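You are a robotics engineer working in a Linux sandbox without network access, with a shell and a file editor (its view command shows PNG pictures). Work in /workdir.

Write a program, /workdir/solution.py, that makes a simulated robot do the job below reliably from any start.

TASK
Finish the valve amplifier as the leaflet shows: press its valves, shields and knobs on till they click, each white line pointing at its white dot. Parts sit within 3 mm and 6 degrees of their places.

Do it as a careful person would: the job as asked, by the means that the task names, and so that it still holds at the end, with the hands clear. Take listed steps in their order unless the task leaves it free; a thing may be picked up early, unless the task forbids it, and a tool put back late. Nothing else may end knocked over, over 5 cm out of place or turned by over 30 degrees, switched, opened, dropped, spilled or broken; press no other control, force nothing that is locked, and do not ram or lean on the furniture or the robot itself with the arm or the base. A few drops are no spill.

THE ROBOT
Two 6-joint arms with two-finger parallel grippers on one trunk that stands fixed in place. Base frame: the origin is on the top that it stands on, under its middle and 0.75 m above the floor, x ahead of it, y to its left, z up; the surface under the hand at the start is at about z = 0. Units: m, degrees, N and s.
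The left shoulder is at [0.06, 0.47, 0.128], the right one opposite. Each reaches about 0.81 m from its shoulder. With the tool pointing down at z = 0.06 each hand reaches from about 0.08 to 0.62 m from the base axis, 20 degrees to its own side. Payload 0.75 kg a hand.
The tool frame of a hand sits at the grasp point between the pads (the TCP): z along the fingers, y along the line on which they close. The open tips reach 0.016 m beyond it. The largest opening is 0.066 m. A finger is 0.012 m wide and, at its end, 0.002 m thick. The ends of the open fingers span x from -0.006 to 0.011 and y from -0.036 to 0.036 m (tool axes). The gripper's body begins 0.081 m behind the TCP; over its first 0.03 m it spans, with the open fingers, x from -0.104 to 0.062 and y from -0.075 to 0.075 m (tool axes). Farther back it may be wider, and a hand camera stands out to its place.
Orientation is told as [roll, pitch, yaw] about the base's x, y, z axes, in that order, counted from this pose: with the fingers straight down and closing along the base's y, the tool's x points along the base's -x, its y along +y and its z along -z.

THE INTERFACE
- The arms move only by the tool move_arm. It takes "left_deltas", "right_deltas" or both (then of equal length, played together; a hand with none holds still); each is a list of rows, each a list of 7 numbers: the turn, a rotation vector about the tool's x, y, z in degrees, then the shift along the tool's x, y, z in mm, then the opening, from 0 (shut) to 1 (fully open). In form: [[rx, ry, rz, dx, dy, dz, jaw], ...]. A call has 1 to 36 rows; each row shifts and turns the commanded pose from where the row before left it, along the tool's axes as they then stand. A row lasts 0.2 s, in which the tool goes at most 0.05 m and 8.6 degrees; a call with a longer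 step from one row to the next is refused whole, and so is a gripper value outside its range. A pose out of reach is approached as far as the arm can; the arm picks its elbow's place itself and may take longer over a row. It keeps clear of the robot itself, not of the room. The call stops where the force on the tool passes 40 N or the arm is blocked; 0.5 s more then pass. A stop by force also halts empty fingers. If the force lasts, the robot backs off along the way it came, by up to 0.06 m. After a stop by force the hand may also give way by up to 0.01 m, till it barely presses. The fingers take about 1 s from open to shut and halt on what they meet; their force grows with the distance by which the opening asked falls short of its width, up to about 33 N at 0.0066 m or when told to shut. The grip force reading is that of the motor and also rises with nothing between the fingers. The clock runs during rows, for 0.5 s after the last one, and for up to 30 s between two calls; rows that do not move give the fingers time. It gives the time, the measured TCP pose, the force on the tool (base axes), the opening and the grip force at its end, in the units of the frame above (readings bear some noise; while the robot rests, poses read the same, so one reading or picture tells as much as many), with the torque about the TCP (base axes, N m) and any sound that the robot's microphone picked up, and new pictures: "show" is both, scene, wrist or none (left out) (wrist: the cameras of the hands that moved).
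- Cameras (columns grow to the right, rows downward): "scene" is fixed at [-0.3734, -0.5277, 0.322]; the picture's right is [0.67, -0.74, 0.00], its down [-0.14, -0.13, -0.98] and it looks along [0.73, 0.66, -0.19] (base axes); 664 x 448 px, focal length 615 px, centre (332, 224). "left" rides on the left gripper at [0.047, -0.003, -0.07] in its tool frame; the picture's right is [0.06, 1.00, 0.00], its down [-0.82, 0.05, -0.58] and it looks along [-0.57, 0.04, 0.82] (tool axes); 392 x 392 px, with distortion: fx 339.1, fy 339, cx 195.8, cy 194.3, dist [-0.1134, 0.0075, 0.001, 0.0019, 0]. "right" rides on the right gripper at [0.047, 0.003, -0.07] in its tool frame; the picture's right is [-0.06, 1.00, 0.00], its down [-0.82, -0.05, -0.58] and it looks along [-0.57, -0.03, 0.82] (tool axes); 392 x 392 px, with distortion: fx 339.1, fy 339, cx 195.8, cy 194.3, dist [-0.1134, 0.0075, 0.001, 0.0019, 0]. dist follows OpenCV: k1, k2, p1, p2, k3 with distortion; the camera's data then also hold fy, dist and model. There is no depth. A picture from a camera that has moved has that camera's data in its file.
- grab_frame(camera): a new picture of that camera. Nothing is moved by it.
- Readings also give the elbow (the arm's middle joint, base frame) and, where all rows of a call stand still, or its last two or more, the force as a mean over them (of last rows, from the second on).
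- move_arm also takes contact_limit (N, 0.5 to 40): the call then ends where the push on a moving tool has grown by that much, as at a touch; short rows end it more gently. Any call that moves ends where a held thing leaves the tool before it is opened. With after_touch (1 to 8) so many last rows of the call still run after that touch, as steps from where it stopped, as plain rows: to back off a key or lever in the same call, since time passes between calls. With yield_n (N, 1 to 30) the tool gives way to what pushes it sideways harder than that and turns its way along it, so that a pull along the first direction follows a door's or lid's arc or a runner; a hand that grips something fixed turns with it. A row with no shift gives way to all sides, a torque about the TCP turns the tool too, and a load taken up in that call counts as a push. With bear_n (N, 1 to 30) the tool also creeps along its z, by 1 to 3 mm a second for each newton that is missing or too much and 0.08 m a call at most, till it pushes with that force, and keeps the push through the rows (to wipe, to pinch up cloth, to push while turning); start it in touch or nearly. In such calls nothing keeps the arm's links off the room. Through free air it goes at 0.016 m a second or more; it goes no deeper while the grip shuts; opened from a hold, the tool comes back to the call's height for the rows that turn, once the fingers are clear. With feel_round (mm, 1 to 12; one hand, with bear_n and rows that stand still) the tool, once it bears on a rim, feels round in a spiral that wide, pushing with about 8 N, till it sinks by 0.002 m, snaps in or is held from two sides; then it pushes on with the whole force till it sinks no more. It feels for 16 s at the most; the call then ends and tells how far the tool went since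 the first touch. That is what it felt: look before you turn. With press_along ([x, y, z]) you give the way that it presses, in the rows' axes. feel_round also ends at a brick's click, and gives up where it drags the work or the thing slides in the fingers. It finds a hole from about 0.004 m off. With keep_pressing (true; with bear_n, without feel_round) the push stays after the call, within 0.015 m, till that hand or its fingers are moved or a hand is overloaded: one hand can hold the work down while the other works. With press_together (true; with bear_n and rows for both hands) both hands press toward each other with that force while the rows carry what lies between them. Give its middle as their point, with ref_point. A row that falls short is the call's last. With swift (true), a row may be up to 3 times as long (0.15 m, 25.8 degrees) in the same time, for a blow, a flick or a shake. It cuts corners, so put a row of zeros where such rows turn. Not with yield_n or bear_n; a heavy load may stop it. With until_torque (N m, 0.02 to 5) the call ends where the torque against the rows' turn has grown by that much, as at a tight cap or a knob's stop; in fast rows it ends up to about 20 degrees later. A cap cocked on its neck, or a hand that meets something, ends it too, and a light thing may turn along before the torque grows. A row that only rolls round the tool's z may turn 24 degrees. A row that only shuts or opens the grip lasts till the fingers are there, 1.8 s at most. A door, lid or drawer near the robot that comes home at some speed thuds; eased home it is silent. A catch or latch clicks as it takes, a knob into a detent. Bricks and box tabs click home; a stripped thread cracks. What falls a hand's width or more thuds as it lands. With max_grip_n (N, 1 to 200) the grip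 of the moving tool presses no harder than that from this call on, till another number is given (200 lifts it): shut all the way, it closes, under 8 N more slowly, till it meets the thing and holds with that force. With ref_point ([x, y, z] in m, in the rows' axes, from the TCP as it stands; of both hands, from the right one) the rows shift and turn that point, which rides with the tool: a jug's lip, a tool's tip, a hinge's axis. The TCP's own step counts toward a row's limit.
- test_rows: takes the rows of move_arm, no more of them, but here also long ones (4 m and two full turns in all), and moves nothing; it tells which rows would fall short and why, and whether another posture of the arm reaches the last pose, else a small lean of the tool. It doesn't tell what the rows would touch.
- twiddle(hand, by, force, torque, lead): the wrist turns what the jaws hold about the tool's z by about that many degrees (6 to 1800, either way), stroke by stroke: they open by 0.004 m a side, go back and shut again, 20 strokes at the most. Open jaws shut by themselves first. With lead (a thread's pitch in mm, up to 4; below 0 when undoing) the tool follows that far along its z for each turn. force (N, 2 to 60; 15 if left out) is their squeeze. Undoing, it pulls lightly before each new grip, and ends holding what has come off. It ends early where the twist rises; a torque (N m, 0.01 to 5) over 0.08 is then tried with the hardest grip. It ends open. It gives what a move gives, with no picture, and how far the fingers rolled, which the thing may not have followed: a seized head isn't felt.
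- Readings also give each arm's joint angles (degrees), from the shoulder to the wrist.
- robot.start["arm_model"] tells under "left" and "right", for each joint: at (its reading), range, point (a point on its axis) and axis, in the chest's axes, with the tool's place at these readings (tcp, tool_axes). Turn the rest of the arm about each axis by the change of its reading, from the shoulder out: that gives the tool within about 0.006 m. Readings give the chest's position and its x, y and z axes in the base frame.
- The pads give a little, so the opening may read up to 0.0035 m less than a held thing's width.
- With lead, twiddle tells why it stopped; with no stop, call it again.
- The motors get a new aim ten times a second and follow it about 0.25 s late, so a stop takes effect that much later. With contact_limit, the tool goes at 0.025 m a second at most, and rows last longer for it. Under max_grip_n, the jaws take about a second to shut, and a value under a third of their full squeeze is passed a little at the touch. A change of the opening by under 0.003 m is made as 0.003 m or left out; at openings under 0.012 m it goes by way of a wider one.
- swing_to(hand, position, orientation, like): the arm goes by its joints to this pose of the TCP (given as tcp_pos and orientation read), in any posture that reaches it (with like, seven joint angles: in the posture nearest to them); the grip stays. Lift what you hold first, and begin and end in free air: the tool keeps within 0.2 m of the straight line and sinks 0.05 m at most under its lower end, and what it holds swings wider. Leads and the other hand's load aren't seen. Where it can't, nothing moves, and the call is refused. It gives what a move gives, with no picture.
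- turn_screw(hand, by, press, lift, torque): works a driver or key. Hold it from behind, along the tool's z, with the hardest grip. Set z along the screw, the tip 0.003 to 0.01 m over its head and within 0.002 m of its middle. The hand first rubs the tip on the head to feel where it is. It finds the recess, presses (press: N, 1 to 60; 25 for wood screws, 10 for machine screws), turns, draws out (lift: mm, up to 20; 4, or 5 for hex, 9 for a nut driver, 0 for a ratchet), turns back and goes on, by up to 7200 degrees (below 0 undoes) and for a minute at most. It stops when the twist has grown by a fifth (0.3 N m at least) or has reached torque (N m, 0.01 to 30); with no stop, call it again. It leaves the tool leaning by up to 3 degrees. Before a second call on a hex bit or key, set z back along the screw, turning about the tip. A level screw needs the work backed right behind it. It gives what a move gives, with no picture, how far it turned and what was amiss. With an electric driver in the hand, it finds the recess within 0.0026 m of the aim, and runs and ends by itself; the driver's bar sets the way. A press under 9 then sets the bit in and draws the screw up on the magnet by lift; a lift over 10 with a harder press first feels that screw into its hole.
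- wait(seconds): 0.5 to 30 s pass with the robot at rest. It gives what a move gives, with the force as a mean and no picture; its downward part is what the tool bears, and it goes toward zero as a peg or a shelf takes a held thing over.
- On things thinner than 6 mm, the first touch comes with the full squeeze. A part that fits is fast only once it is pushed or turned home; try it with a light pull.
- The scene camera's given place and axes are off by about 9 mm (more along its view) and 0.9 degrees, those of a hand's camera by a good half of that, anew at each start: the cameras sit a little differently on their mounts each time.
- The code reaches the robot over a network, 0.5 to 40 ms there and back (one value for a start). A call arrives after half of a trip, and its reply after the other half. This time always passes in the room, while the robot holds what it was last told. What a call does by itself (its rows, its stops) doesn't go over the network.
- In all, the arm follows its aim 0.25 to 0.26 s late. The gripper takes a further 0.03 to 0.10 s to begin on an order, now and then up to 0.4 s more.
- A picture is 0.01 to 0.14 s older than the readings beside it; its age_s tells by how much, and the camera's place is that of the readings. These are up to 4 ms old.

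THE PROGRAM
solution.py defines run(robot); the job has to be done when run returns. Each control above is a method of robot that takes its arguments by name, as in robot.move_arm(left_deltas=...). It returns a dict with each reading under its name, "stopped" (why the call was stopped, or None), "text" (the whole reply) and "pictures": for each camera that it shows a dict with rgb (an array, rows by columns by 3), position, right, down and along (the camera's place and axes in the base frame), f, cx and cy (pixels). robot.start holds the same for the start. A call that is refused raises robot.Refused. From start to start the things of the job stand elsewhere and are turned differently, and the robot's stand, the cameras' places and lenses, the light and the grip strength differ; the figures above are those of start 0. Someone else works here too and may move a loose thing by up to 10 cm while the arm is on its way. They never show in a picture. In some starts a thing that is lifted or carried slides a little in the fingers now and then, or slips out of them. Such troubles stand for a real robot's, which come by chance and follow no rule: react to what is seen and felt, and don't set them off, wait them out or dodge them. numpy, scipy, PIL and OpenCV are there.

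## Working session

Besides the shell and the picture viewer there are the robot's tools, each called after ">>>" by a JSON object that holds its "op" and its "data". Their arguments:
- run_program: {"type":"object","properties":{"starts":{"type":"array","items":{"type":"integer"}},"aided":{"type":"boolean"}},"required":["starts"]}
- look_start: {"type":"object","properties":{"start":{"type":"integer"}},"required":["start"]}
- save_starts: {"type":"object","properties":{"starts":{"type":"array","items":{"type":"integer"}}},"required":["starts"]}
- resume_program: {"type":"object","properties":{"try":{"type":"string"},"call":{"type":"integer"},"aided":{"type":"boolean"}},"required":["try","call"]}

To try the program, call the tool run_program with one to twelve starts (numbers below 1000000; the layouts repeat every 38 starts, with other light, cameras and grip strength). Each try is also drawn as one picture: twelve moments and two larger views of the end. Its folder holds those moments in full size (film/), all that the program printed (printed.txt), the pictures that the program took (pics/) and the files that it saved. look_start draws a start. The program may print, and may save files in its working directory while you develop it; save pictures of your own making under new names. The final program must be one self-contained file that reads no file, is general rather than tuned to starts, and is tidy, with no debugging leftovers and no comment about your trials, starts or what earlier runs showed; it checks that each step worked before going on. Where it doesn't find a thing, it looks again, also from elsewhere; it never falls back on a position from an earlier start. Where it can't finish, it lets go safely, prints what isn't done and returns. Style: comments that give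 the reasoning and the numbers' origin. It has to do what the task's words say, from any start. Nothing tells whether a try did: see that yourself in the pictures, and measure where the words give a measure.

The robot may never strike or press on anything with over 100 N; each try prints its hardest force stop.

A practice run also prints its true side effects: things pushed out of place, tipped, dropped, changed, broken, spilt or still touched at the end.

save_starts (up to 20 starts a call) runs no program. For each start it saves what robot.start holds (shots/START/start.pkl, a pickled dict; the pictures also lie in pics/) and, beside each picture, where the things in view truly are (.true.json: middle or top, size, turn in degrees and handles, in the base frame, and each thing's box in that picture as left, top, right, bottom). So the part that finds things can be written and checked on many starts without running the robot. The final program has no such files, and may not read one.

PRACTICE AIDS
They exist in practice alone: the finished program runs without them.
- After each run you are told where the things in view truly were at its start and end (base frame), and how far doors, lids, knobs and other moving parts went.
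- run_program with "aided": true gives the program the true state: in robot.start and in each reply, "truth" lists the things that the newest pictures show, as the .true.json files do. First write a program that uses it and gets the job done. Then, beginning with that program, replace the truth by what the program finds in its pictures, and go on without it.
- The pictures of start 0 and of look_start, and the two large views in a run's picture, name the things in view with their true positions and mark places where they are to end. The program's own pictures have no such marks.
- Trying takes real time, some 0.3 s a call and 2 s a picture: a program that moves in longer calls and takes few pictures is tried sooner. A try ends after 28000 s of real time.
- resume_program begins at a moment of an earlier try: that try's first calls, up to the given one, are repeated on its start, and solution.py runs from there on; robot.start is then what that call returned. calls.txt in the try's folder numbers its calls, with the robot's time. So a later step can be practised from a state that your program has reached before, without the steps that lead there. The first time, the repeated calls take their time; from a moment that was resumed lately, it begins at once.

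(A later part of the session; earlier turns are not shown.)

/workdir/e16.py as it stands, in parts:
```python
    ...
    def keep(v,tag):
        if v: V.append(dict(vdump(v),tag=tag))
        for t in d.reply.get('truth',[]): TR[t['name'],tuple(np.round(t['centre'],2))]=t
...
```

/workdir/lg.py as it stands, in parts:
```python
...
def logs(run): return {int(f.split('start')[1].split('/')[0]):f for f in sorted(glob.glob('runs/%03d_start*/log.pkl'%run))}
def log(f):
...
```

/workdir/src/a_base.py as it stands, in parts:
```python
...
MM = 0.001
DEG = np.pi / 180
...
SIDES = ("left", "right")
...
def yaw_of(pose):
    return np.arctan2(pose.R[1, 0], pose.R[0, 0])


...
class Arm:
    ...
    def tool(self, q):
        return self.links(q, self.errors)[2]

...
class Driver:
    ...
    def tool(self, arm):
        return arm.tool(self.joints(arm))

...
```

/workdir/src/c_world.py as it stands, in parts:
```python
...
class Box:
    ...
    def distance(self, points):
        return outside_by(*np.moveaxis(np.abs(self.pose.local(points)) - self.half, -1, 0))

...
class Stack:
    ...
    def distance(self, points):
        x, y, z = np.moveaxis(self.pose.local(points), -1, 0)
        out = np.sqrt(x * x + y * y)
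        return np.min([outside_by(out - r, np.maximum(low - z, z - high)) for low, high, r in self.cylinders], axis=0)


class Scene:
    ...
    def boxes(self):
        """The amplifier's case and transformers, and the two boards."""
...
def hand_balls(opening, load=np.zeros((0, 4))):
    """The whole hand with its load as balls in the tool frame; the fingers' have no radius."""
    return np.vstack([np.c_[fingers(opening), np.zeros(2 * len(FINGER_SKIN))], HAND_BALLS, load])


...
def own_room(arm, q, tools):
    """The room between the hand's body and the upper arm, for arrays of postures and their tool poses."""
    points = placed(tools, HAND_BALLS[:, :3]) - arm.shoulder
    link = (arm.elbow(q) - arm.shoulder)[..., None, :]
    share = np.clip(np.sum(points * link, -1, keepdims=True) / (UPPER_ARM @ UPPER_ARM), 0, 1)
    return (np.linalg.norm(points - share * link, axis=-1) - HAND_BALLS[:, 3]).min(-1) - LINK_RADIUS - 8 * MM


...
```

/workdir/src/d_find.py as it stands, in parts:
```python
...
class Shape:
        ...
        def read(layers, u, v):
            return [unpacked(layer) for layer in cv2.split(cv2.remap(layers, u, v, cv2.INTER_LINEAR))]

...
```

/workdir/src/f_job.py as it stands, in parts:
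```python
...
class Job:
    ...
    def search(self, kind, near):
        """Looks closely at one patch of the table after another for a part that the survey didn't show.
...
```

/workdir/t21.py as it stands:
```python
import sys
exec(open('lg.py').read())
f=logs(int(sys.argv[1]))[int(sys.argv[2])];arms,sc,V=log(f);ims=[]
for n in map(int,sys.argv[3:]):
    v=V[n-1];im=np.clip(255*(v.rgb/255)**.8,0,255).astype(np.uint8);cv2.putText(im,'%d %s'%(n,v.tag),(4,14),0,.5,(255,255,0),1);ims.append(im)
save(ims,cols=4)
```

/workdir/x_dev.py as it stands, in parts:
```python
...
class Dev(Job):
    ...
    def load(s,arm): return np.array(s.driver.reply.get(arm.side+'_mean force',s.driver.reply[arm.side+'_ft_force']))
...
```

>>> {"op": "run_program", "data": {"starts": [1,8,12,0,10,14], "aided": true}}

```text
start 1: the program ran to its end; ended at 2757 s after 1319 calls; force stops 0; side effects: none; picture: runs/034_start1/film.png
truly, at the start (base frame, m): valve amplifier middle [0.305, 0.05, 0.051], turned -90.0 degrees; short valve middle [0.218, 0.381, 0.015], turned 97.0 degrees; short valve middle [0.279, 0.187, 0.015], turned -82.0 degrees; tall valve middle [0.33, 0.296, 0.058], turned -90.0 degrees; tall valve middle [0.345, 0.18, 0.049], turned 75.0 degrees; valve shield middle [0.373, -0.128, 0.026], turned 3.0 degrees; valve shield middle [0.319, -0.218, 0.027], turned 65.0 degrees; pointer knob middle [0.232, -0.122, 0.017], turned -92.0 degrees; pointer knob middle [0.285, -0.084, 0.011], turned 177.0 degrees; pointer knob middle [0.207, -0.188, 0.017], turned -43.0 degrees; knob board middle [0.286, -0.163, 0.004], turned -92.0 degrees; valve board middle [0.295, 0.265, 0.012], turned -90.0 degrees; red plug middle [0.262, -0.291, 0.007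], turned 90.0 degrees; amplifier leaflet middle [0.574, 0.167, 0.133], turned -87.0 degrees; red patch lead middle [0.391, -0.312, 0.003]; red plug middle [0.262, -0.333, 0.007], turned 90.0 degrees
truly, at the end (base frame, m): valve amplifier middle [0.305, 0.05, 0.051], turned -90.0 degrees; short valve middle [0.303, 0.075, 0.086], turned -87.0 degrees; short valve middle [0.303, 0.125, 0.086], turned -90.0 degrees; tall valve middle [0.303, 0.024, 0.099], turned -90.0 degrees; tall valve middle [0.303, -0.025, 0.099], turned -92.0 degrees; valve shield middle [0.303, 0.125, 0.088], turned 167.0 degrees; valve shield middle [0.303, 0.075, 0.088], turned -4.0 degrees; pointer knob middle [0.245, 0.05, 0.061], turned -89.0 degrees; pointer knob middle [0.245, -0.012, 0.061], turned -90.0 degrees; pointer knob middle [0.245, 0.112, 0.061], turned -87.0 degrees; synthesizer tune knob middle [0.358, -0.496, 0.064], turned to 135.0 degrees (shut 0.0, open 270.0); synthesizer speed knob middle [0.358, -0.552, 0.064], turned to 135.0 degrees (shut 0.0, open 270.0); synthesizer decay knob middle [0.358, -0.608, 0.064], turned to 135.0 degrees (shut 0.0, open 270.0); orange t-shirt middle [0.384, 0.519, 0.033], its own corners (two of the hem, then the upper outer ends) [[0.464, 0.523, 0.001], [0.394, 0.511, 0.001], [0.331, 0.614, 0.001], [0.438, 0.457, 0.001]], the middle of its top edge [0.304, 0.531, 0.01], 17% lying open; patch synthesizer middle [0.302, -0.58, 0.029], turned -90.0 degrees; green plug middle [0.262, -0.416, 0.007], turned 90.0 degrees
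truly, parts that move: synthesizer tune knob turns from 0 (shut) to 270 (open) degrees: 135 at the start, 135 to 135 on the way, 135 at the end; synthesizer speed knob turns from 0 (shut) to 270 (open) degrees: 135 at the start, 135 to 135 on the way, 135 at the end; synthesizer decay knob turns from 0 (shut) to 270 (open) degrees: 135 at the start, 135 to 135 on the way, 135 at the end
Setback: a short valve is not where it was.
Setback: there is no way there.
Not certain: a knob's line may be off its dot.
END fitted 9 cpu 368 MB 334

start 8: the program ran to its end; ended at 1292 s after 487 calls; force stops 7, the hardest at 48 N; side effects: none; picture: runs/034_start8/film.png
truly, at the start (base frame, m): valve amplifier middle [0.305, 0.15, 0.051], turned -90.0 degrees; short valve middle [0.204, 0.403, 0.015], turned 172.0 degrees; short valve middle [0.285, 0.286, 0.038], turned 165.0 degrees; tall valve middle [0.329, 0.531, 0.015], turned -92.0 degrees; tall valve middle [0.379, 0.29, 0.015], turned -65.0 degrees; valve shield middle [0.388, -0.051, 0.024], turned 60.0 degrees; valve shield middle [0.343, -0.109, 0.046], turned -93.0 degrees; pointer knob middle [0.242, -0.03, 0.017], turned -93.0 degrees; pointer knob middle [0.293, 0.015, 0.011], turned -12.0 degrees; pointer knob middle [0.247, -0.075, 0.017], turned 5.0 degrees; synthesizer speed knob middle [0.358, -0.452, 0.064], turned to 135.0 degrees (shut 0.0, open 270.0); synthesizer decay knob middle [0.358, -0.508, 0.064], turned to 135.0 degrees (shut 0.0, open 270.0); synthesizer tune knob middle [0.358, -0.396, 0.064], turned to 135.0 degrees (shut 0.0, open 270.0); synthesizer level knob middle [0.358, -0.564, 0.064], turned to 135.0 degrees (shut 0.0, open 270.0); patch synthesizer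 middle [0.302, -0.48, 0.029], turned -90.0 degrees; green patch lead middle [0.391, -0.295, 0.003]
truly, at the end (base frame, m): valve amplifier middle [0.305, 0.15, 0.051], turned -90.0 degrees; short valve middle [0.204, 0.403, 0.015], turned 172.0 degrees; short valve middle [0.303, 0.225, 0.086], turned -90.0 degrees; tall valve middle [0.329, 0.531, 0.015], turned -92.0 degrees; tall valve middle [0.379, 0.29, 0.015], turned -65.0 degrees; valve shield middle [0.388, -0.051, 0.024], turned 60.0 degrees; valve shield middle [0.343, -0.109, 0.046], turned -93.0 degrees; pointer knob middle [0.242, -0.03, 0.017], turned -93.0 degrees; pointer knob middle [0.293, 0.015, 0.011], turned -12.0 degrees; pointer knob middle [0.247, -0.075, 0.017], turned 5.0 degrees; synthesizer speed knob middle [0.358, -0.452, 0.064], turned to 135.0 degrees (shut 0.0, open 270.0); synthesizer decay knob middle [0.358, -0.508, 0.064], turned to 135.0 degrees (shut 0.0, open 270.0); synthesizer tune knob middle [0.358, -0.396, 0.064], turned to 135.0 degrees (shut 0.0, open 270.0); synthesizer level knob middle [0.358, -0.564, 0.064], turned to 135.0 degrees (shut 0.0, open 270.0); patch synthesizer middle [0.302, -0.48, 0.029], turned -90.0 degrees; valve board middle [0.296, 0.364, 0.012], turned -90.0 degrees
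truly, parts that move: synthesizer speed knob turns from 0 (shut) to 270 (open) degrees: 135 at the start, 135 to 135 on the way, 135 at the end; synthesizer decay knob turns from 0 (shut) to 270 (open) degrees: 135 at the start, 135 to 135 on the way, 135 at the end; synthesizer tune knob turns from 0 (shut) to 270 (open) degrees: 135 at the start, 135 to 135 on the way, 135 at the end; synthesizer level knob turns from 0 (shut) to 270 (open) degrees: 135 at the start, 135 to 135 on the way, 135 at the end
Setback: stopped in row 3 (left hand): the force on the tool passed its limit at 41 N (the readings are from after the stop); the commanded pose is now the measured one.
Setback: stopped in row 4 (left hand): the force on the tool passed its limit at 40 N (the readings are from after the stop); the commanded pose is now the measured one.
Setback: stopped in row 4 (left hand): the force on the tool passed its limit at 40 N (the readings are from after the stop); the commanded pose is now the measured one.
Setback: stopped in row 3 (left hand): the force on the tool passed its limit at 41 N (the readings are from after the stop); the commanded pose is now the measured one.
Setback: stopped in row 3 (left hand): the force on the tool passed its limit at 48 N (the readings are from after the stop); the commanded pose is now the measured one.
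Setback: stopped in row 3 (left hand): the force on the tool passed its limit at 43 N (the readings are from after the stop); the commanded pose is now the measured one.
Setback: stopped in row 3 (left hand): the force on the tool passed its limit at 46 N (the readings are from after the stop); the commanded pose is now the measured one.
Setback: the fingers met something beside a short valve.
Not done: the short valve in place 2, counted from the GAIN side.
Not done: the tall valve in place 3, counted from the GAIN side.
Not done: the tall valve in place 4, counted from the GAIN side.
Not done: the shield in place 2, counted from the GAIN side.
Not done: the shield in place 1, counted from the GAIN side.
Not done: the knob in place 1, counted from the GAIN side.
Not done: the knob in place 2, counted from the GAIN side.
Not done: the knob in place 3, counted from the GAIN side.
END fitted 1 cpu 260 MB 278

start 12: the program ran to its end; ended at 1988 s after 948 calls; force stops 1, the hardest at 40 N; side effects: none; picture: runs/034_start12/film.png
truly, at the start (base frame, m): valve amplifier middle [0.305, -0.05, 0.051], turned -90.0 degrees; short valve middle [0.26, 0.196, 0.045], turned -90.0 degrees; short valve middle [0.301, 0.085, 0.038], turned 148.0 degrees; tall valve middle [0.33, 0.196, 0.058], turned -90.0 degrees; tall valve middle [0.373, 0.08, 0.015], turned -84.0 degrees; valve shield middle [0.355, -0.251, 0.027], turned -153.0 degrees; valve shield middle [0.358, -0.371, 0.019], turned -82.0 degrees; pointer knob middle [0.245, -0.209, 0.017], turned -37.0 degrees; pointer knob middle [0.295, -0.279, 0.017], turned -85.0 degrees; pointer knob middle [0.237, -0.322, 0.017], turned -53.0 degrees; valve board middle [0.295, 0.165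, 0.012], turned -90.0 degrees; knob board middle [0.313, -0.258, 0.004], turned -88.0 degrees; amplifier leaflet middle [0.553, -0.109, 0.133], turned -83.0 degrees; red plug middle [0.262, -0.391, 0.007], turned 90.0 degrees; red plug middle [0.262, -0.433, 0.007], turned 90.0 degrees; red patch lead middle [0.391, -0.412, 0.003]
truly, at the end (base frame, m): valve amplifier middle [0.305, -0.05, 0.051], turned -90.0 degrees; short valve middle [0.303, 0.025, 0.086], turned -90.0 degrees; short valve middle [0.303, -0.025, 0.086], turned -90.0 degrees; tall valve middle [0.303, -0.076, 0.099], turned -90.0 degrees; tall valve middle [0.303, -0.125, 0.099], turned -89.0 degrees; valve shield middle [0.303, 0.025, 0.088], turned 168.0 degrees; valve shield middle [0.303, -0.025, 0.088], turned 140.0 degrees; pointer knob middle [0.245, 0.012, 0.061], turned -91.0 degrees; pointer knob middle [0.245, -0.112, 0.061], turned -90.0 degrees; pointer knob middle [0.245, -0.05, 0.061], turned -90.0 degrees; synthesizer tune knob middle [0.358, -0.596, 0.064], turned to 135.0 degrees (shut 0.0, open 270.0); green plug middle [0.262, -0.474, 0.007], turned 90.0 degrees; red plug middle [0.262, -0.433, 0.007], turned 90.0 degrees; green plug middle [0.262, -0.516, 0.007], turned 90.0 degrees; orange t-shirt middle [0.385, 0.419, 0.034], its own corners (two of the hem, then the upper outer ends) [[0.464, 0.423, 0.001], [0.394, 0.411, 0.001], [0.331, 0.514, 0.001], [0.438, 0.357, 0.001]], the middle of its top edge [0.304, 0.431, 0.01], 17% lying open; red plug middle [0.262, -0.391, 0.007], turned 90.0 degrees
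truly, parts that move: synthesizer tune knob turns from 0 (shut) to 270 (open) degrees: 135 at the start, 135 to 135 on the way, 135 at the end; synthesizer speed knob turns from 0 (shut) to 270 (open) degrees: 135 at the start, 135 to 135 on the way, 135 at the end
Setback: stopped in row 1 (left hand): the force on the tool passed its limit at 40 N (the readings are from after the stop); the commanded pose is now the measured one.
Setback: a knob has slid so that the hand has no room.
END fitted 9 cpu 258 MB 325

start 0: the program ran to its end; ended at 1820 s after 859 calls; force stops 0; side effects: none; picture: runs/034_start0/film.png
truly, at the start (base frame, m): valve amplifier middle [0.272, 0.054, 0.051], turned -92.0 degrees; short valve middle [0.186, 0.321, 0.015], turned 172.0 degrees; short valve middle [0.268, 0.238, 0.045], turned -95.0 degrees; tall valve middle [0.36, 0.426, 0.015], turned -106.0 degrees; tall valve middle [0.338, 0.232, 0.058], turned -95.0 degrees; valve shield middle [0.337, -0.159, 0.027], turned 156.0 degrees; valve shield middle [0.352, -0.262, 0.019], turned -90.0 degrees; pointer knob middle [0.207, -0.119, 0.017], turned -117.0 degrees; pointer knob middle [0.257, -0.117, 0.017], turned -168.0 degrees; pointer knob middle [0.223, -0.233, 0.017], turned -47.0 degrees; amplifier leaflet middle [0.541, -0.011, 0.133], turned -92.0 degrees; knob board middle [0.274, -0.167, 0.004], turned -86.0 degrees; valve board middle [0.306, 0.266, 0.012], turned -95.0 degrees; red plug middle [0.262, -0.291, 0.007], turned 90.0 degrees; red patch lead middle [0.391, -0.312, 0.003]; red plug middle [0.262, -0.333, 0.007], turned 90.0 degrees
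truly, at the end (base frame, m): valve amplifier middle [0.272, 0.054, 0.051], turned -92.0 degrees; tall valve middle [0.267, -0.021, 0.099], turned -91.0 degrees; tall valve middle [0.269, 0.028, 0.099], turned -91.0 degrees; valve shield middle [0.271, 0.079, 0.088], turned 88.0 degrees; valve shield middle [0.273, 0.129, 0.088], turned 101.0 degrees; pointer knob middle [0.214, 0.118, 0.061], turned -93.0 degrees; pointer knob middle [0.212, 0.056, 0.061], turned -92.0 degrees; pointer knob middle [0.209, -0.006, 0.061], turned -93.0 degrees; synthesizer tune knob middle [0.358, -0.496, 0.064], turned to 135.0 degrees (shut 0.0, open 270.0); synthesizer speed knob middle [0.358, -0.552, 0.064], turned to 135.0 degrees (shut 0.0, open 270.0); synthesizer decay knob middle [0.358, -0.608, 0.064], turned to 135.0 degrees (shut 0.0, open 270.0); patch synthesizer middle [0.302, -0.58, 0.029], turned -90.0 degrees; green plug middle [0.262, -0.416, 0.007], turned 90.0 degrees; orange t-shirt middle [0.396, 0.513, 0.031], its own corners (two of the hem, then the upper outer ends) [[0.464, 0.523, 0.001], [0.394, 0.511, 0.001], [0.32, 0.605, 0.002], [0.438, 0.457, 0.001]], the middle of its top edge [0.304, 0.529, 0.01], 18% lying open; green plug middle [0.262, -0.374, 0.007], turned 90.0 degrees; synthesizer level knob middle [0.358, -0.664, 0.064], turned to 135.0 degrees (shut 0.0, open 270.0)
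truly, parts that move: synthesizer tune knob turns from 0 (shut) to 270 (open) degrees: 135 at the start, 135 to 135 on the way, 135 at the end; synthesizer level knob turns from 0 (shut) to 270 (open) degrees: 135 at the start, 135 to 135 on the way, 135 at the end; synthesizer speed knob turns from 0 (shut) to 270 (open) degrees: 135 at the start, 135 to 135 on the way, 135 at the end; synthesizer decay knob turns from 0 (shut) to 270 (open) degrees: 135 at the start, 135 to 135 on the way, 135 at the end
Setback: stopped in row 5 (right hand): the held thing left the tool; the commanded pose is now the measured one.
Setback: a shield has slipped out.
END fitted 9 cpu 243 MB 337

start 10: the program ran to its end; ended at 2592 s after 1283 calls; force stops 0; side effects: none; picture: runs/034_start10/film.png
truly, at the start (base frame, m): valve amplifier middle [0.305, 0.05, 0.051], turned -90.0 degrees; short valve middle [0.268, 0.299, 0.045], turned -91.0 degrees; short valve middle [0.266, 0.237, 0.045], turned -91.0 degrees; tall valve middle [0.343, 0.345, 0.015], turned -102.0 degrees; tall valve middle [0.326, 0.187, 0.015], turned -94.0 degrees; valve shield middle [0.353, -0.118, 0.026], turned 165.0 degrees; valve shield middle [0.351, -0.229, 0.026], turned -22.0 degrees; pointer knob middle [0.218, -0.121, 0.017], turned -50.0 degrees; pointer knob middle [0.283, -0.147, 0.017], turned -173.0 degrees; pointer knob middle [0.232, -0.191, 0.017], turned -115.0 degrees; knob board middle [0.288, -0.171, 0.004], turned -81.0 degrees; valve board middle [0.302, 0.267, 0.012], turned -91.0 degrees; amplifier leaflet middle [0.564, 0.125, 0.133], turned -86.0 degrees; red plug middle [0.262, -0.291, 0.007], turned 90.0 degrees; red patch lead middle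 [0.392, -0.312, 0.003]; red plug middle [0.262, -0.333, 0.007], turned 90.0 degrees
truly, at the end (base frame, m): valve amplifier middle [0.305, 0.05, 0.051], turned -90.0 degrees; short valve middle [0.303, 0.125, 0.086], turned -89.0 degrees; short valve middle [0.303, 0.075, 0.086], turned -90.0 degrees; tall valve middle [0.303, 0.024, 0.099], turned -90.0 degrees; tall valve middle [0.303, -0.025, 0.099], turned -89.0 degrees; valve shield middle [0.303, 0.075, 0.088], turned -91.0 degrees; valve shield middle [0.303, 0.125, 0.088], turned -142.0 degrees; pointer knob middle [0.245, 0.112, 0.061], turned -86.0 degrees; pointer knob middle [0.245, 0.05, 0.061], turned -90.0 degrees; pointer knob middle [0.245, -0.012, 0.061], turned -90.0 degrees; synthesizer tune knob middle [0.358, -0.496, 0.064], turned to 135.0 degrees (shut 0.0, open 270.0); synthesizer speed knob middle [0.358, -0.552, 0.064], turned to 135.0 degrees (shut 0.0, open 270.0); synthesizer decay knob middle [0.358, -0.608, 0.064], turned to 135.0 degrees (shut 0.0, open 270.0); orange t-shirt middle [0.384, 0.519, 0.034], its own corners (two of the hem, then the upper outer ends) [[0.464, 0.523, 0.001], [0.393, 0.511, 0.001], [0.331, 0.614, 0.001], [0.438, 0.458, 0.001]], the middle of its top edge [0.304, 0.531, 0.01], 17% lying open; patch synthesizer middle [0.302, -0.58, 0.029], turned -90.0 degrees; green plug middle [0.262, -0.416, 0.007], turned 90.0 degrees
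truly, parts that move: synthesizer tune knob turns from 0 (shut) to 270 (open) degrees: 135 at the start, 135 to 135 on the way, 135 at the end; synthesizer speed knob turns from 0 (shut) to 270 (open) degrees: 135 at the start, 135 to 135 on the way, 135 at the end; synthesizer decay knob turns from 0 (shut) to 270 (open) degrees: 135 at the start, 135 to 135 on the way, 135 at the end
Setback: the fingers met something beside a tall valve.
Setback: a knob has slid so that the hand has no room.
Setback: a knob has slid so that the hand has no room.
Not certain: a knob's line may be off its dot.
END fitted 9 cpu 324 MB 336

start 14: the program ran to its end; ended at 2060 s after 979 calls; force stops 0; side effects: none; picture: runs/034_start14/film.png
truly, at the start (base frame, m): valve amplifier middle [0.305, 0.05, 0.051], turned -90.0 degrees; short valve middle [0.232, 0.359, 0.015], turned 106.0 degrees; short valve middle [0.247, 0.18, 0.015], turned -102.0 degrees; tall valve middle [0.33, 0.296, 0.058], turned -90.0 degrees; tall valve middle [0.33, 0.234, 0.058], turned -90.0 degrees; valve shield middle [0.345, -0.128, 0.046], turned -90.0 degrees; valve shield middle [0.47, -0.243, 0.019], turned 162.0 degrees; pointer knob middle [0.257, -0.107, 0.017], turned -29.0 degrees; pointer knob middle [0.302, -0.086, 0.013], turned 79.0 degrees; pointer knob middle [0.246, -0.158, 0.017], turned -11.0 degrees; valve board middle [0.295, 0.265, 0.012], turned -90.0 degrees; amplifier leaflet middle [0.542, 0.157, 0.133], turned -98.0 degrees; knob board middle [0.295, -0.162, 0.004], turned -90.0 degrees; red plug middle [0.262, -0.291, 0.007], turned 90.0 degrees; red plug middle [0.262, -0.333, 0.007], turned 90.0 degrees; red patch lead middle [0.392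, -0.312, 0.003]
truly, at the end (base frame, m): valve amplifier middle [0.305, 0.05, 0.051], turned -90.0 degrees; short valve middle [0.303, 0.125, 0.086], turned -89.0 degrees; short valve middle [0.303, 0.075, 0.086], turned -88.0 degrees; tall valve middle [0.303, 0.024, 0.099], turned -89.0 degrees; tall valve middle [0.303, -0.025, 0.099], turned -91.0 degrees; valve shield middle [0.303, 0.075, 0.088], turned -179.0 degrees; valve shield middle [0.303, 0.125, 0.088], turned -160.0 degrees; pointer knob middle [0.245, 0.112, 0.061], turned -90.0 degrees; pointer knob middle [0.245, -0.012, 0.061], turned -90.0 degrees; pointer knob middle [0.245, 0.05, 0.061], turned -91.0 degrees; synthesizer tune knob middle [0.358, -0.496, 0.064], turned to 135.0 degrees (shut 0.0, open 270.0); synthesizer speed knob middle [0.358, -0.552, 0.064], turned to 135.0 degrees (shut 0.0, open 270.0); synthesizer decay knob middle [0.358, -0.608, 0.064], turned to 135.0 degrees (shut 0.0, open 270.0); patch synthesizer middle [0.302, -0.58, 0.029], turned -90.0 degrees; green plug middle [0.262, -0.416, 0.007], turned 90.0 degrees; orange t-shirt middle [0.384, 0.519, 0.034], its own corners (two of the hem, then the upper outer ends) [[0.464, 0.523, 0.001], [0.393, 0.511, 0.001], [0.331, 0.614, 0.001], [0.438, 0.458, 0.001]], the middle of its top edge [0.304, 0.531, 0.01], 17% lying open
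truly, parts that move: synthesizer tune knob turns from 0 (shut) to 270 (open) degrees: 135 at the start, 135 to 135 on the way, 135 at the end; synthesizer speed knob turns from 0 (shut) to 270 (open) degrees: 135 at the start, 135 to 135 on the way, 135 at the end; synthesizer decay knob turns from 0 (shut) to 270 (open) degrees: 135 at the start, 135 to 135 on the way, 135 at the end
Setback: there is no way there.
END fitted 9 cpu 251 MB 339
```

```bash
cd /workdir; cat > an.py <<'EOF'
# compact anomalies: an.py run [starts]
import sys,glob,re
run=int(sys.argv[1]);want=list(map(int,sys.argv[2:]))
for f in sorted(glob.glob('runs/%03d_start*/log.txt'%run),key=lambda f:int(f.split('start')[1].split('/')[0])):
    s=int(f.split('start')[1].split('/')[0])
    if want and s not in want: continue
    L=open(f).read().split('\n');keep=set()
    for i,l in enumerate(L):
        if re.search('SETBACK|Traceback|Error',l):
            j=max([k for k in range(i) if ' plan ' in L[k]] or [i]);keep|={j,i-1,i} if 'not where' not in l else {i-1,i}
        if re.search('STOP|HEARD|MOVED|AMP SHIFT|UNSEEN|MISSING|search|NONE|END',l): keep.add(i)
        m=re.search(r'plan .* c([\d.]+) r(-?[\d.]+)',l)
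        if m and (float(m[1])>16 or float(m[2])<1.5): keep.add(i)
        m=re.search(r'knob miss (-?[\d.]+)',l)
        if m and abs(float(m[1]))>2.5: keep.add(i)
        if len(re.findall(r' -?\d+:-?[\d.]+',l))>(14 if ' 66:' in l else 6): keep.add(i)
        m=re.search(r'  put .* y(-?[\d.]+)',l)
        if m and abs(float(m[1]))>3.2: keep.add(i)
    print('== start',s,'moves',sum(' put ' in l for l in L),'slid',sum('SLID' in l for l in L))
    for i in sorted(keep): print(L[i][:330])
EOF
cut -c1-300 runs/034_start8/log.txt | head -40
```

```text
 180  19 cal [0.31 0.15 0.  ] cpu 10
 379  55 examine short valve [211. 403.  15.] n 4 q0.21 f676  e1.4,0.3,0.5 t88/92 
 417  60 examine tall valve [385. 290.  16.] n 5 q0.14 f429  e0.7,-0.5,0.7 t91/90 
 417  60 survey [1, 1, 1] tal90:0.13 sho31:0.17 sho88:0.21 tal91:0.14 shi0:0.35 shi100:0.24 kno2:0.30 kno3:0.33 kno87:0.26  cpu 68
 464  64 examine short valve [291. 286.  39.] n 4 q0.20 f444  e0.3,0.4,1.0 t31/31 
 482  68 board [0.05 0.2 ] e [0.55 0.13]
 482  68 plan short valve left c3.5 r5.2 h54 b3 p-15 roll268 g6.9 > UP [266. 334.  45.] cpu 81
 512  70    pre0.21 [closed w25.8 e0.7,0.3,1.0 t31/31]
 535  72    [hover e-0.7,0.6,0.5 t0/1] 9:9.0 2:2.7 [down w25.8 e0.0,0.1,0.7 t0/2 y-73.1]
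 536  73   put e0.5,-1.9,-0.0 t0/0 
 542  74 amp [0.1  0.01]
 563  78 examine short valve [266. 336.  44.] n 4 q0.29 f608 l0.46 e0.3,0.1,-0.9 t0/0 y0.1 
 563  78 plan short valve left c0.0 r7.6 h40 b3 p0 roll180 g7.6 > GOAL [309. 225.  86.] cpu 87
 588  80    pre0.25 [closed w27.7 e0.5,-0.2,-0.9 t0/0 y0.1]
 617  83    [L-0.7 c0.57 e0.4,0.2,-0.6 t0/0 y-0.1] 9:10.0 2:3.1 [L0.2 c0.64 e0.0,-0.7,-0.6 t0/0 y-0.3] F14:3 F18:15 F22:22 F26:22 <snap> F30:24 d[-0.  -0.2 -4.5] [pressed w27.7 e0.1,0.1,-1.1 t0/0 y0.1]
 618  84   put e-0.0,-0.0,0.0 t0/0 y0.0 CLICKED
 623  85 amp [0.17 0.  ]
 641  89 examine short valve [210. 402.  15.] n 4 q0.20 f680  e1.2,-0.1,0.2 t91/92 
 659  93 board [-0.17  1.11] e [0.38 0.24]
 659  93 plan short valve left c14.2 r0.1 h55 b12 p-55 roll119 g1.9 > UP [266. 397.  45.] cpu 110
 690  94   STOP ['grasp', 'sink', 'slide'] stopped in row 3 (left hand): the force on the tool passed its limit at 41 N (the readings are from after the  [-21.   3. 142.  29.  76.  59.] True
 690  94    pre0.21
 690  94 SETBACK stopped in row 3 (left hand): the force on the tool passed its limit at 41 N (the readings are from after the stop); the commanded pose is now the measured one
 698  95 amp [0.37 0.03]
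 721  99 examine short valve [210. 402.  15.] n 4 q0.20 f682  e1.0,0.1,0.5 t89/92 
 737 103 board [-0.12 -0.33] e [ 0.26 -0.09]
 737 103 plan short valve left c13.6 r-0.1 h55 b11 p-55 roll119 g2.0 > UP [266. 397.  45.] cpu 131
 764 104   STOP ['grasp', 'sink', 'slide'] stopped in row 4 (left hand): the force on the tool passed its limit at 40 N (the readings are from after the  [-19.   2. 142.  28.  76.  61.] True
 764 104    pre0.19
 764 104 SETBACK stopped in row 4 (left hand): the force on the tool passed its limit at 40 N (the readings are from after the stop); the commanded pose is now the measured one
 771 105 amp [0.21 0.02]
 797 109 examine short valve [211. 402.  16.] n 4 q0.20 f448  e1.2,-0.3,0.6 t91/92 
 821 113 board [ 0.26 -0.2 ] e [ 0.52 -0.3 ]
 821 113 plan short valve left c14.1 r0.2 h54 b12 p-55 roll119 g1.7 > UP [266. 334.  45.] cpu 151
 849 114   STOP ['grasp', 'sink', 'slide'] stopped in row 4 (left hand): the force on the tool passed its limit at 40 N (the readings are from after the  [-21.   4. 142.  29.  77.  58.] True
 849 114    pre0.20
 849 114 SETBACK stopped in row 4 (left hand): the force on the tool passed its limit at 40 N (the readings are from after the stop); the commanded pose is now the measured one
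 857 115 amp [0.14 0.06]
 891 119 examine short valve [210. 402.  15.] n 4 q0.21 f694  e1.1,-0.1,0.4 t90/92 
 912 123 board [-0.03  0.02] e [ 0.49 -0.28]
```

```bash
cd /workdir; export OMP_NUM_THREADS=1 OPENBLAS_NUM_THREADS=1; grep -A8 "short valve \[21[01]\. 40" runs/033_start8/log.txt | cut -c1-250 | sed -n 8,22p; python3 t21.py 34 8 86 87 88 89 90 91 94 104
```

```text
(no output)
```

View /workdir/v/a.png

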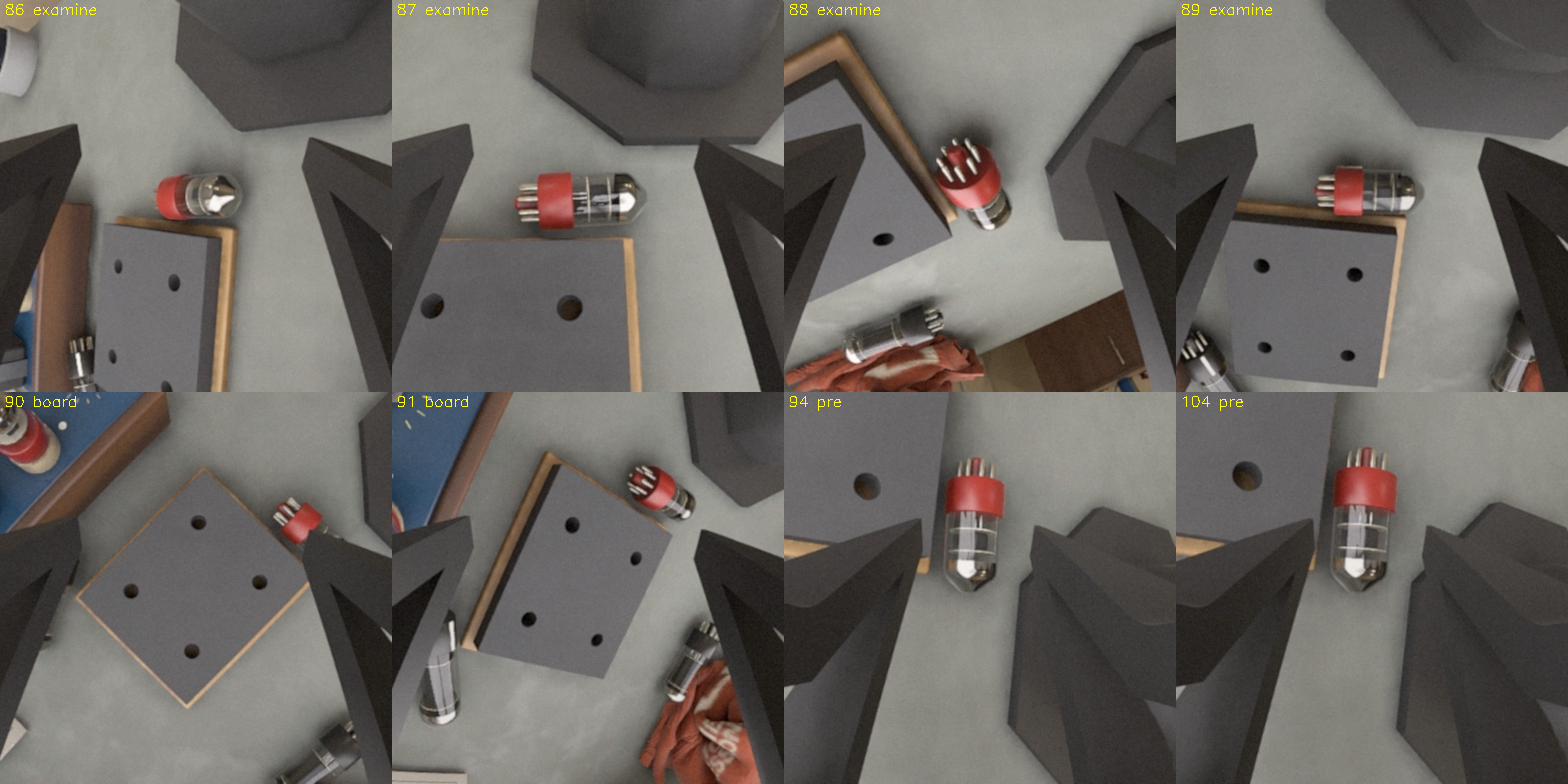

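```bash
cd /workdir; export OMP_NUM_THREADS=1 OPENBLAS_NUM_THREADS=1; grep -n "short valve" runs/033_start8/log.txt | cut -c1-200 | head -12
cat > t35.py <<'EOF'
exec(open('lg.py').read())
import sys
np.set_printoptions(precision=1,suppress=True,linewidth=200)
f=logs(int(sys.argv[1]))[int(sys.argv[2])];arms,sc,V=log(f);D=pickle.load(open(f,'rb'));t0,t1=map(float,sys.argv[3:5])
for m in D['M']:
    if t0<=m['t1']<=t1:
        a=arms[m['side']];T=a.tool(m['q1']);g=a.tool(m['path'][-1]);o=[]
        for nm,S in [('foot',sc.robot[1+SIDES.index(a.side)]),('trunk',sc.robot[0])]+[('b%d'%i,b) for i,b in enumerate(sc.boxes())]:
            B=hand_balls(m['w']);d=S.distance(g@B[:,:3])-B[:,3];k=d.argmin()
            if d[k]<.012: o.append('%s %.1f@%s'%(nm,d[k]/MM,(B[k,:3]/MM).round()))
        print('%.0f'%m['t1'],m['who'],m['who2'],m['ok'],'goal',g.p/MM,'miss',(T.p-g.p)/MM,'F',m['F'],'own%.0f'%(own_room(a,m['path'][-1],g)/MM),*o)
print('z',g.R[:,2],'x',g.R[:,0],'y',g.R[:,1],a.shoulder)
EOF
python3 t35.py 34 8 675 691; grep -n "" runs/034_start8/calls.txt | awk -F'[ :]+' '1' | sed -n 300,303p | cut -c1-300
```

```text
5: 472  65 examine short valve [291. 286.  39.] n 4 q0.20 f462  e-0.5,0.3,0.8 t31/31 
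6: 472  65 plan short valve left c3.5 r5.6 h53 b4 p-15 roll268 g8.8 > UP [336. 396.  45.] cpu 73
10: 551  75 examine short valve [337. 395.  44.] n 4 q0.26 f594 l0.40 e-1.0,0.6,-0.8 t0/0 y0.4 
11: 551  75 plan short valve left c0.0 r6.9 h39 b1 p0 roll180 g6.9 > GOAL [310. 225.  86.] cpu 76
15: 638  87 examine short valve [212. 379.  -2.] n 4 q-0.14 f170  e2.1,37.2,-16.6 t46/92 GONE
16: 638  87 SETBACK a short valve is not where it was
19: 892 127 examine short valve [209. 342.  15.] n 4 q0.18 f562  e-0.4,0.5,0.4 t90/92 
20: 892 127 plan short valve left c12.2 r4.1 h17 b10 p-96 roll81 g5.2 > LIE [452. 456.  15.] cpu 138
24: 976 136 examine short valve [452. 455.  15.] n 4 q0.18 f646  e-1.3,-0.1,-0.3 t90/91 
25: 976 136 plan short valve left c6.4 r4.0 h35 b7 p-54 roll85 g6.1 > UP [336. 396.  45.] cpu 145
29:1050 146 examine short valve [336. 395.  44.] n 4 q0.26 f546 l0.59 e-0.4,0.3,-0.8 t0/0 y0.6 
30:1050 146 plan short valve left c0.0 r5.9 h51 b13 p-0 roll180 g8.5 > GOAL [310. 175.  86.] cpu 148
680 go approach True goal [249.5 432.9  88. ] miss [-0.7  1.   1.4] F [-1.3 -1.9 -0.1] own88
683 settle grasp True goal [249.9 432.9  88.8] miss [-1.4  1.   1. ] F [-1.1 -0.4 -1. ] own88
684 settle grasp True goal [249.9 432.9  88.8] miss [-1.2  0.9  0.6] F [-3.7 -1.7  0.4] own88
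686 slide sink True goal [222.9 431.7  39.9] miss [-1.1  0.9 -0.1] F [ 2.2 -0.8 -2.2] own67 foot 9.9@[-25.  42. -37.] b5 10.1@[ -3. -18.  16.] b6 0.7@[  8. -18.  16.]
688 slide sink True goal [218.  431.5  31.2] miss [4.2 1.6 7.2] F [ 0.1  2.7 25.2] own64 foot 5.9@[-25.  41. -37.] b5 2.8@[ -3. -17.  16.] b6 0.1@[ 10. -20.   9.]
690 slide sink False goal [216.6 431.4  28.6] miss [ 4.8  1.5 10. ] F [-1.6  0.3  1.1] own63 foot 5.3@[-25.  40. -37.] b5 3.1@[  0. -18.  13.] b6 1.6@[ 11. -21.   4.]
z [-0.4 -0.6 -0.7] x [ 0.3 -0.8  0.5] y [-0.9 -0.   0.5] [0.1 0.5 0.1]
300:300 762.7 s move_arm
301:301 764.0 s swing_to
302:302 766.2 s move_arm
303:303 769.2 s move_arm
```

```bash
cd /workdir; python3 an.py 34 0 1 10 12 14
```

```text
== start 0 moves 12 slid 0
 604  82   MOVED valve board [-3.  1.  0.] 1.0
1107 139 plan shield right c7.2 r4.3 h63 b4 p-53 roll117 g6.3 > UP [176. 223.  38.] cpu 162
1139 141   STOP ['take', 'withdraw', 'slide'] stopped in row 5 (right hand): the held thing left the tool; the commanded pose is now the measured one [ 24.  34.  79.  17. 103.  19.] True
1139 141    pre0.38 [closed w35.0 e2.4,0.7,0.7 t90/90]
1139 141 SETBACK stopped in row 5 (right hand): the held thing left the tool; the commanded pose is now the measured one
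1139 141 SETBACK a shield has slipped out
1820 238 END 0
== start 1 moves 18 slid 0
 402  55 examine short valve [221. 385.  15.] n 4 q-0.06 f233  e-62.0,4.5,-0.0 t89/92 GONE
 402  55 SETBACK a short valve is not where it was
 636  96 plan short valve left c17.9 r2.4 h5 b7 p93 roll50 g2.9 > LIE [423. 308.  15.] cpu 132
1710 218 plan shield right c8.2 r4.1 h64 b8 p-59 roll183 g7.0 > UP [172. 206.  38.] cpu 272
1743 220    
1743 220 SETBACK there is no way there
2144 259   put e0.0,0.0,0.0 t0/0 y-4.0 CLICKED
2160 263 knob miss 4.3 4.4/1.17 3.6/0.70 4.2/1.11 e0.0,0.0,0.0 t0/0 y-4.0
2218 268 knob miss 2.7 2.7/1.20 2.6/1.11 2.9/1.16 e0.0,0.0,0.0 t0/0 y-3.0
2268 273 knob miss 3.1 2.8/1.22 3.6/1.12 2.9/1.16 e0.0,0.0,0.0 t0/0 y-3.0
2473 293 plan knob left c25.9 r1.4 h8 b11 p88 roll260 g4.7 > LIE [430. 238.  12.] cpu 340
2757 323 END 0
== start 10 moves 15 slid 2
 877 110 plan tall valve left c19.6 r-1.9 h73 b10 p66 roll1 g0.8 > UP [261. 237.  58.] cpu 153
 919 111    pre0.10
 919 111 SETBACK the fingers met something beside a tall valve
 981 120 plan tall valve left c17.7 r-0.8 h79 b10 p67 roll23 g0.6 > UP [331. 236.  58.] cpu 185
1649 183 plan knob right c4.9 r2.8 h11 b11 p-23 roll308 g2.9 > GOAL [241. 113.  61.] cpu 266
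1699 187    [L2.2 c0.86 e0.2,0.2,1.0 t0/0 y-1.3] 8:10.2 2:5.0 SLID[-0.1  0.  -3.8],18 [L-30.5 c0.15 e-0.1,-1.0,3.6 t18/15]
1699 187 SETBACK a knob has slid so that the hand has no room
1793 199 plan knob right c5.5 r2.4 h11 b11 p22 roll130 g2.4 > GOAL [241. 113.  61.] cpu 282
1842 203    [L0.1 c1.20 e0.4,-0.5,1.2 t0/0 y-0.0] 8:10.1 2:4.8 SLID[0.2 0.  0.4],1 [L3.6 c1.16 e-0.0,1.3,-0.2 t1/13 y-4.2]
1842 203 SETBACK a knob has slid so that the hand has no room
2192 224    [L-0.0 c1.21 e-0.3,-0.0,0.4 t0/0 y0.6] 8:11.4 3:10.8 8:12.0 8:11.4 8:10.5 2:5.9 8:11.4 8:10.5 2:10.9 8:11.5 8:11.3 8:11.3 8:11.2 8:11.0 8:11.5 8:11.1 8:11.9 8:10.2 2:3.8 [L1.3 c1.19 e-0.1,-0.2,-0.2 t1/3 y-1.3] F14:5 F18:11 F22:16 <snap> F26:19 d[ 0.2 -1.2 -5.3] [pressed w20.6 e0.0,-0.7,0.3 t1/0 y-2.2]
2212 229 knob miss 2.6 3.0/1.11 2.6/1.08 2.4/1.12 e0.0,0.0,0.0 t0/0 y-3.0
2272 234 knob miss 2.7 2.1/1.14 3.5/0.96 3.0/1.12 e0.0,0.0,0.0 t0/0 y-3.0
2323 239 knob miss 2.9 2.1/1.14 3.7/1.03 3.3/1.11 e0.0,0.0,0.0 t0/0 y-3.0
2592 269 END 0
== start 12 moves 14 slid 2
 728  99 plan tall valve left c2.6 r5.1 h41 b4 p-13 roll134 g5.8 > GOAL [294. -77.  99.] cpu 110
 819 105   STOP ['views_of', 'view_of', 'go'] a pose is out of reach [ 63.  57.   8.  12. 101.  49.] True
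 841 106   STOP ['choose', 'examine', 'examine', 'view_of', 'mylook', 'look'] stopped in row 1 (left hand): the force on the tool passed its limit at 40 N (the readings are from after the  [ 29.  30.  89.  51.  67. 154.] True
 841 106 SETBACK stopped in row 1 (left hand): the force on the tool passed its limit at 40 N (the readings are from after the stop); the commanded pose is now the measured one
 851 106   MOVED amplifier leaflet [23. -4.  0.] -6.0
1586 183 AMP SHIFT [0.54 0.07]
1618 187 plan knob right c1.1 r4.3 h11 b10 p-4 roll86 g4.8 > GOAL [235.  11.  61.] cpu 231
1664 190    [L18.2 c1.27 e-0.2,-0.0,-0.1 t0/1 y-18.2]
1664 190 SETBACK a knob has slid so that the hand has no room
1988 236 END 0
== start 14 moves 15 slid 0
 623  84 plan short valve left c18.7 r-0.7 h52 b8 p-77 roll118 g1.0 > LIE [155. 164.  15.] cpu 98
 801 101   MOVED valve board [0. 5. 0.] -2.0
1265 152 plan shield right c7.5 r5.0 h52 b5 p-58 roll93 g7.9 > UP [142. 108.  38.] cpu 162
1300 154    
1300 154 SETBACK there is no way there
1602 183 plan knob right c8.7 r0.9 h12 b11 p24 roll133 g0.9 > GOAL [244. 112.  61.] cpu 200
1670 191 plan knob right c22.6 r4.1 h12 b10 p37 roll268 g5.6 > UP [ 404. -175.    9.] cpu 219
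2060 239 END 0
```

```bash
cd /workdir; export OMP_NUM_THREADS=1 OPENBLAS_NUM_THREADS=1; sed -n '/^ 728/,/^ 90/p' runs/034_start12/log.txt | cut -c1-260 | head -14
cat > t36.py <<'EOF'
exec(open('lg.py').read())
import sys
np.set_printoptions(precision=0,suppress=True,linewidth=200)
f=logs(int(sys.argv[1]))[int(sys.argv[2])];arms,sc,V=log(f);D=pickle.load(open(f,'rb'));t0,t1=map(float,sys.argv[3:5])
for m in D['M']:
    if t0<=m['t1']<=t1:
        a=arms[m['side']];print('%.0f-%.0f'%(m['t0'],m['t1']),m['side'],m['who2'],m['ok'],m['q0']/DEG,'>',m['path'][-1]/DEG,'got',m['q1']/DEG,a.tool(m['path'][-1]).p/MM,'F',m['F'])
print(sc.leaflet.p/MM,yaw_of(sc.leaflet)/DEG)
EOF
python3 t36.py 34 12 800 852
```

```text
 728  99 examine tall valve [321. 196.  57.] n 4 q0.27 f617 l0.46 e1.0,0.1,-1.1 t0/0 y0.6 
 728  99 plan tall valve left c2.6 r5.1 h41 b4 p-13 roll134 g5.8 > GOAL [294. -77.  99.] cpu 110
 759 101    pre0.25 [closed w28.3 e1.0,0.0,-1.1 t0/0 y0.6]
 814 104    [L-0.8 c0.72 e0.2,0.4,-0.6 t0/0 y0.8] 9:11.8 4:12.0 8:11.9 8:6.1 2:0.2 [L0.7 c0.80 e-0.2,0.5,-0.4 t0/0 y0.0] F14:8 F18:19 F22:21 <snap> F26:28 d[-0.1  0.5 -3.7] [pressed w28.3 e-0.3,-0.0,-1.1 t1/0 y0.9]
 814 105   put e0.0,-0.0,0.0 t0/0 y0.0 CLICKED
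 819 105   STOP ['views_of', 'view_of', 'go'] a pose is out of reach [ 63.  57.   8.  12. 101.  49.] True
 827 106 amp [1.62 0.09]
 841 106   STOP ['choose', 'examine', 'examine', 'view_of', 'mylook', 'look'] stopped in row 1 (left hand): the force on the tool passed its limit at 40 N (the readings are from after the  [ 29.  30.  89.  51.  67. 154.] True
 841 106 SETBACK stopped in row 1 (left hand): the force on the tool passed its limit at 40 N (the readings are from after the stop); the commanded pose is now the measured one
 851 106   MOVED amplifier leaflet [23. -4.  0.] -6.0
 851 107 amp [0.29 0.01]
 872 111 examine tall valve [365.  80.  16.] n 4 q0.20 f418  e1.3,0.1,1.1 t89/91 
 890 115 board [-0.05  0.15] e [0.61 0.21]
 890 115 plan tall valve left c12.0 r2.9 h77 b11 p63 roll246 g4.1 > UP [321. 134.  58.] cpu 143
799-800 left sink True [69. 46. 42. -7. 77. 26.] > [69. 45. 45. -7. 75. 26.] got [69. 46. 44. -7. 75. 26.] [295. -77. 100.] F [  6. -16.   4.]
811-814 left withdraw True [69. 47. 42. -6. 77. 26.] > [69. 53. 18. -6. 94. 25.] got [69. 56. 12. -6. 97. 24.] [296. -80. 159.] F [-0. -1. -2.]
814-816 left view_of True [69. 56. 13. -6. 97. 24.] > [67. 43. 33. -3. 81. 26.] got [67. 59.  1. -3. 98. 25.] [305. -84. 187.] F [-3.  7. -4.]
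816-819 left view_of False [67. 59.  1. -3. 98. 25.] > [ 57.  52.  23.  36. 104.  89.] got [ 63.  57.   8.  12. 101.  49.] [269. -47. 181.] F [-1.  1. -1.]
819-821 left view_of True [ 63.  57.   8.  12. 101.  49.] > [67. 59.  1. -3. 98. 25.] got [67. 58.  2. -3. 97. 25.] [307. -89. 195.] F [ 3. -8.  5.]
821-825 left view_of True [67. 58.  2. -3. 97. 25.] > [58. 42. 41. 32. 95. 77.] got [ 58.  61.   1.  35. 114.  89.] [259. -38. 178.] F [-2.  2.  1.]
827-830 left view_of True [ 58.  61.   1.  35. 114.  89.] > [57. 29. 53. 22. 84. 73.] got [ 57.  56.   2.  25. 112.  85.] [290. -15. 222.] F [ 0. -2. -4.]
830-836 left view_of True [ 57.  56.   2.  25. 112.  85.] > [ 28.  25.  91.  55.  62. 140.] got [ 29.  69.   1.  48. 114. 175.] [420. 117. 117.] F [-1.  1.  0.]
836-840 left view_of True [ 29.  69.   1.  48. 114. 175.] > [ 30.  33.  85.  51.  64. 151.] got [ 29.  32.  86.  51.  65. 152.] [422. 103.  68.] F [-16.  15.  15.]
841-843 left withdraw True [ 29.  30.  89.  51.  67. 154.] > [ 27.  30.  87.  50.  69. 155.] got [ 27.  30.  87.  50.  70. 155.] [413. 128.  91.] F [ 1.  0. -2.]
843-844 left view_of True [ 27.  30.  87.  50.  70. 155.] > [ 28.  25.  86.  38.  72. 156.] got [ 28.  25.  86.  38.  72. 156.] [408. 154. 109.] F [-0. -1. -1.]
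844-849 left view_of True [ 28.  25.  86.  38.  72. 156.] > [ 64.  18.  76.  26.  51. 132.] got [ 64.  19.  76.  27.  51. 131.] [243. -59. 216.] F [ 4. -6.  2.]
849-850 left view_of True [ 64.  19.  76.  27.  51. 131.] > [ 60.  24.  73.  27.  58. 122.] got [ 60.  24.  73.  27.  58. 122.] [266. -49. 179.] F [-4.  6. -3.]
[ 543. -109.    0.] -83.11501232195734
```

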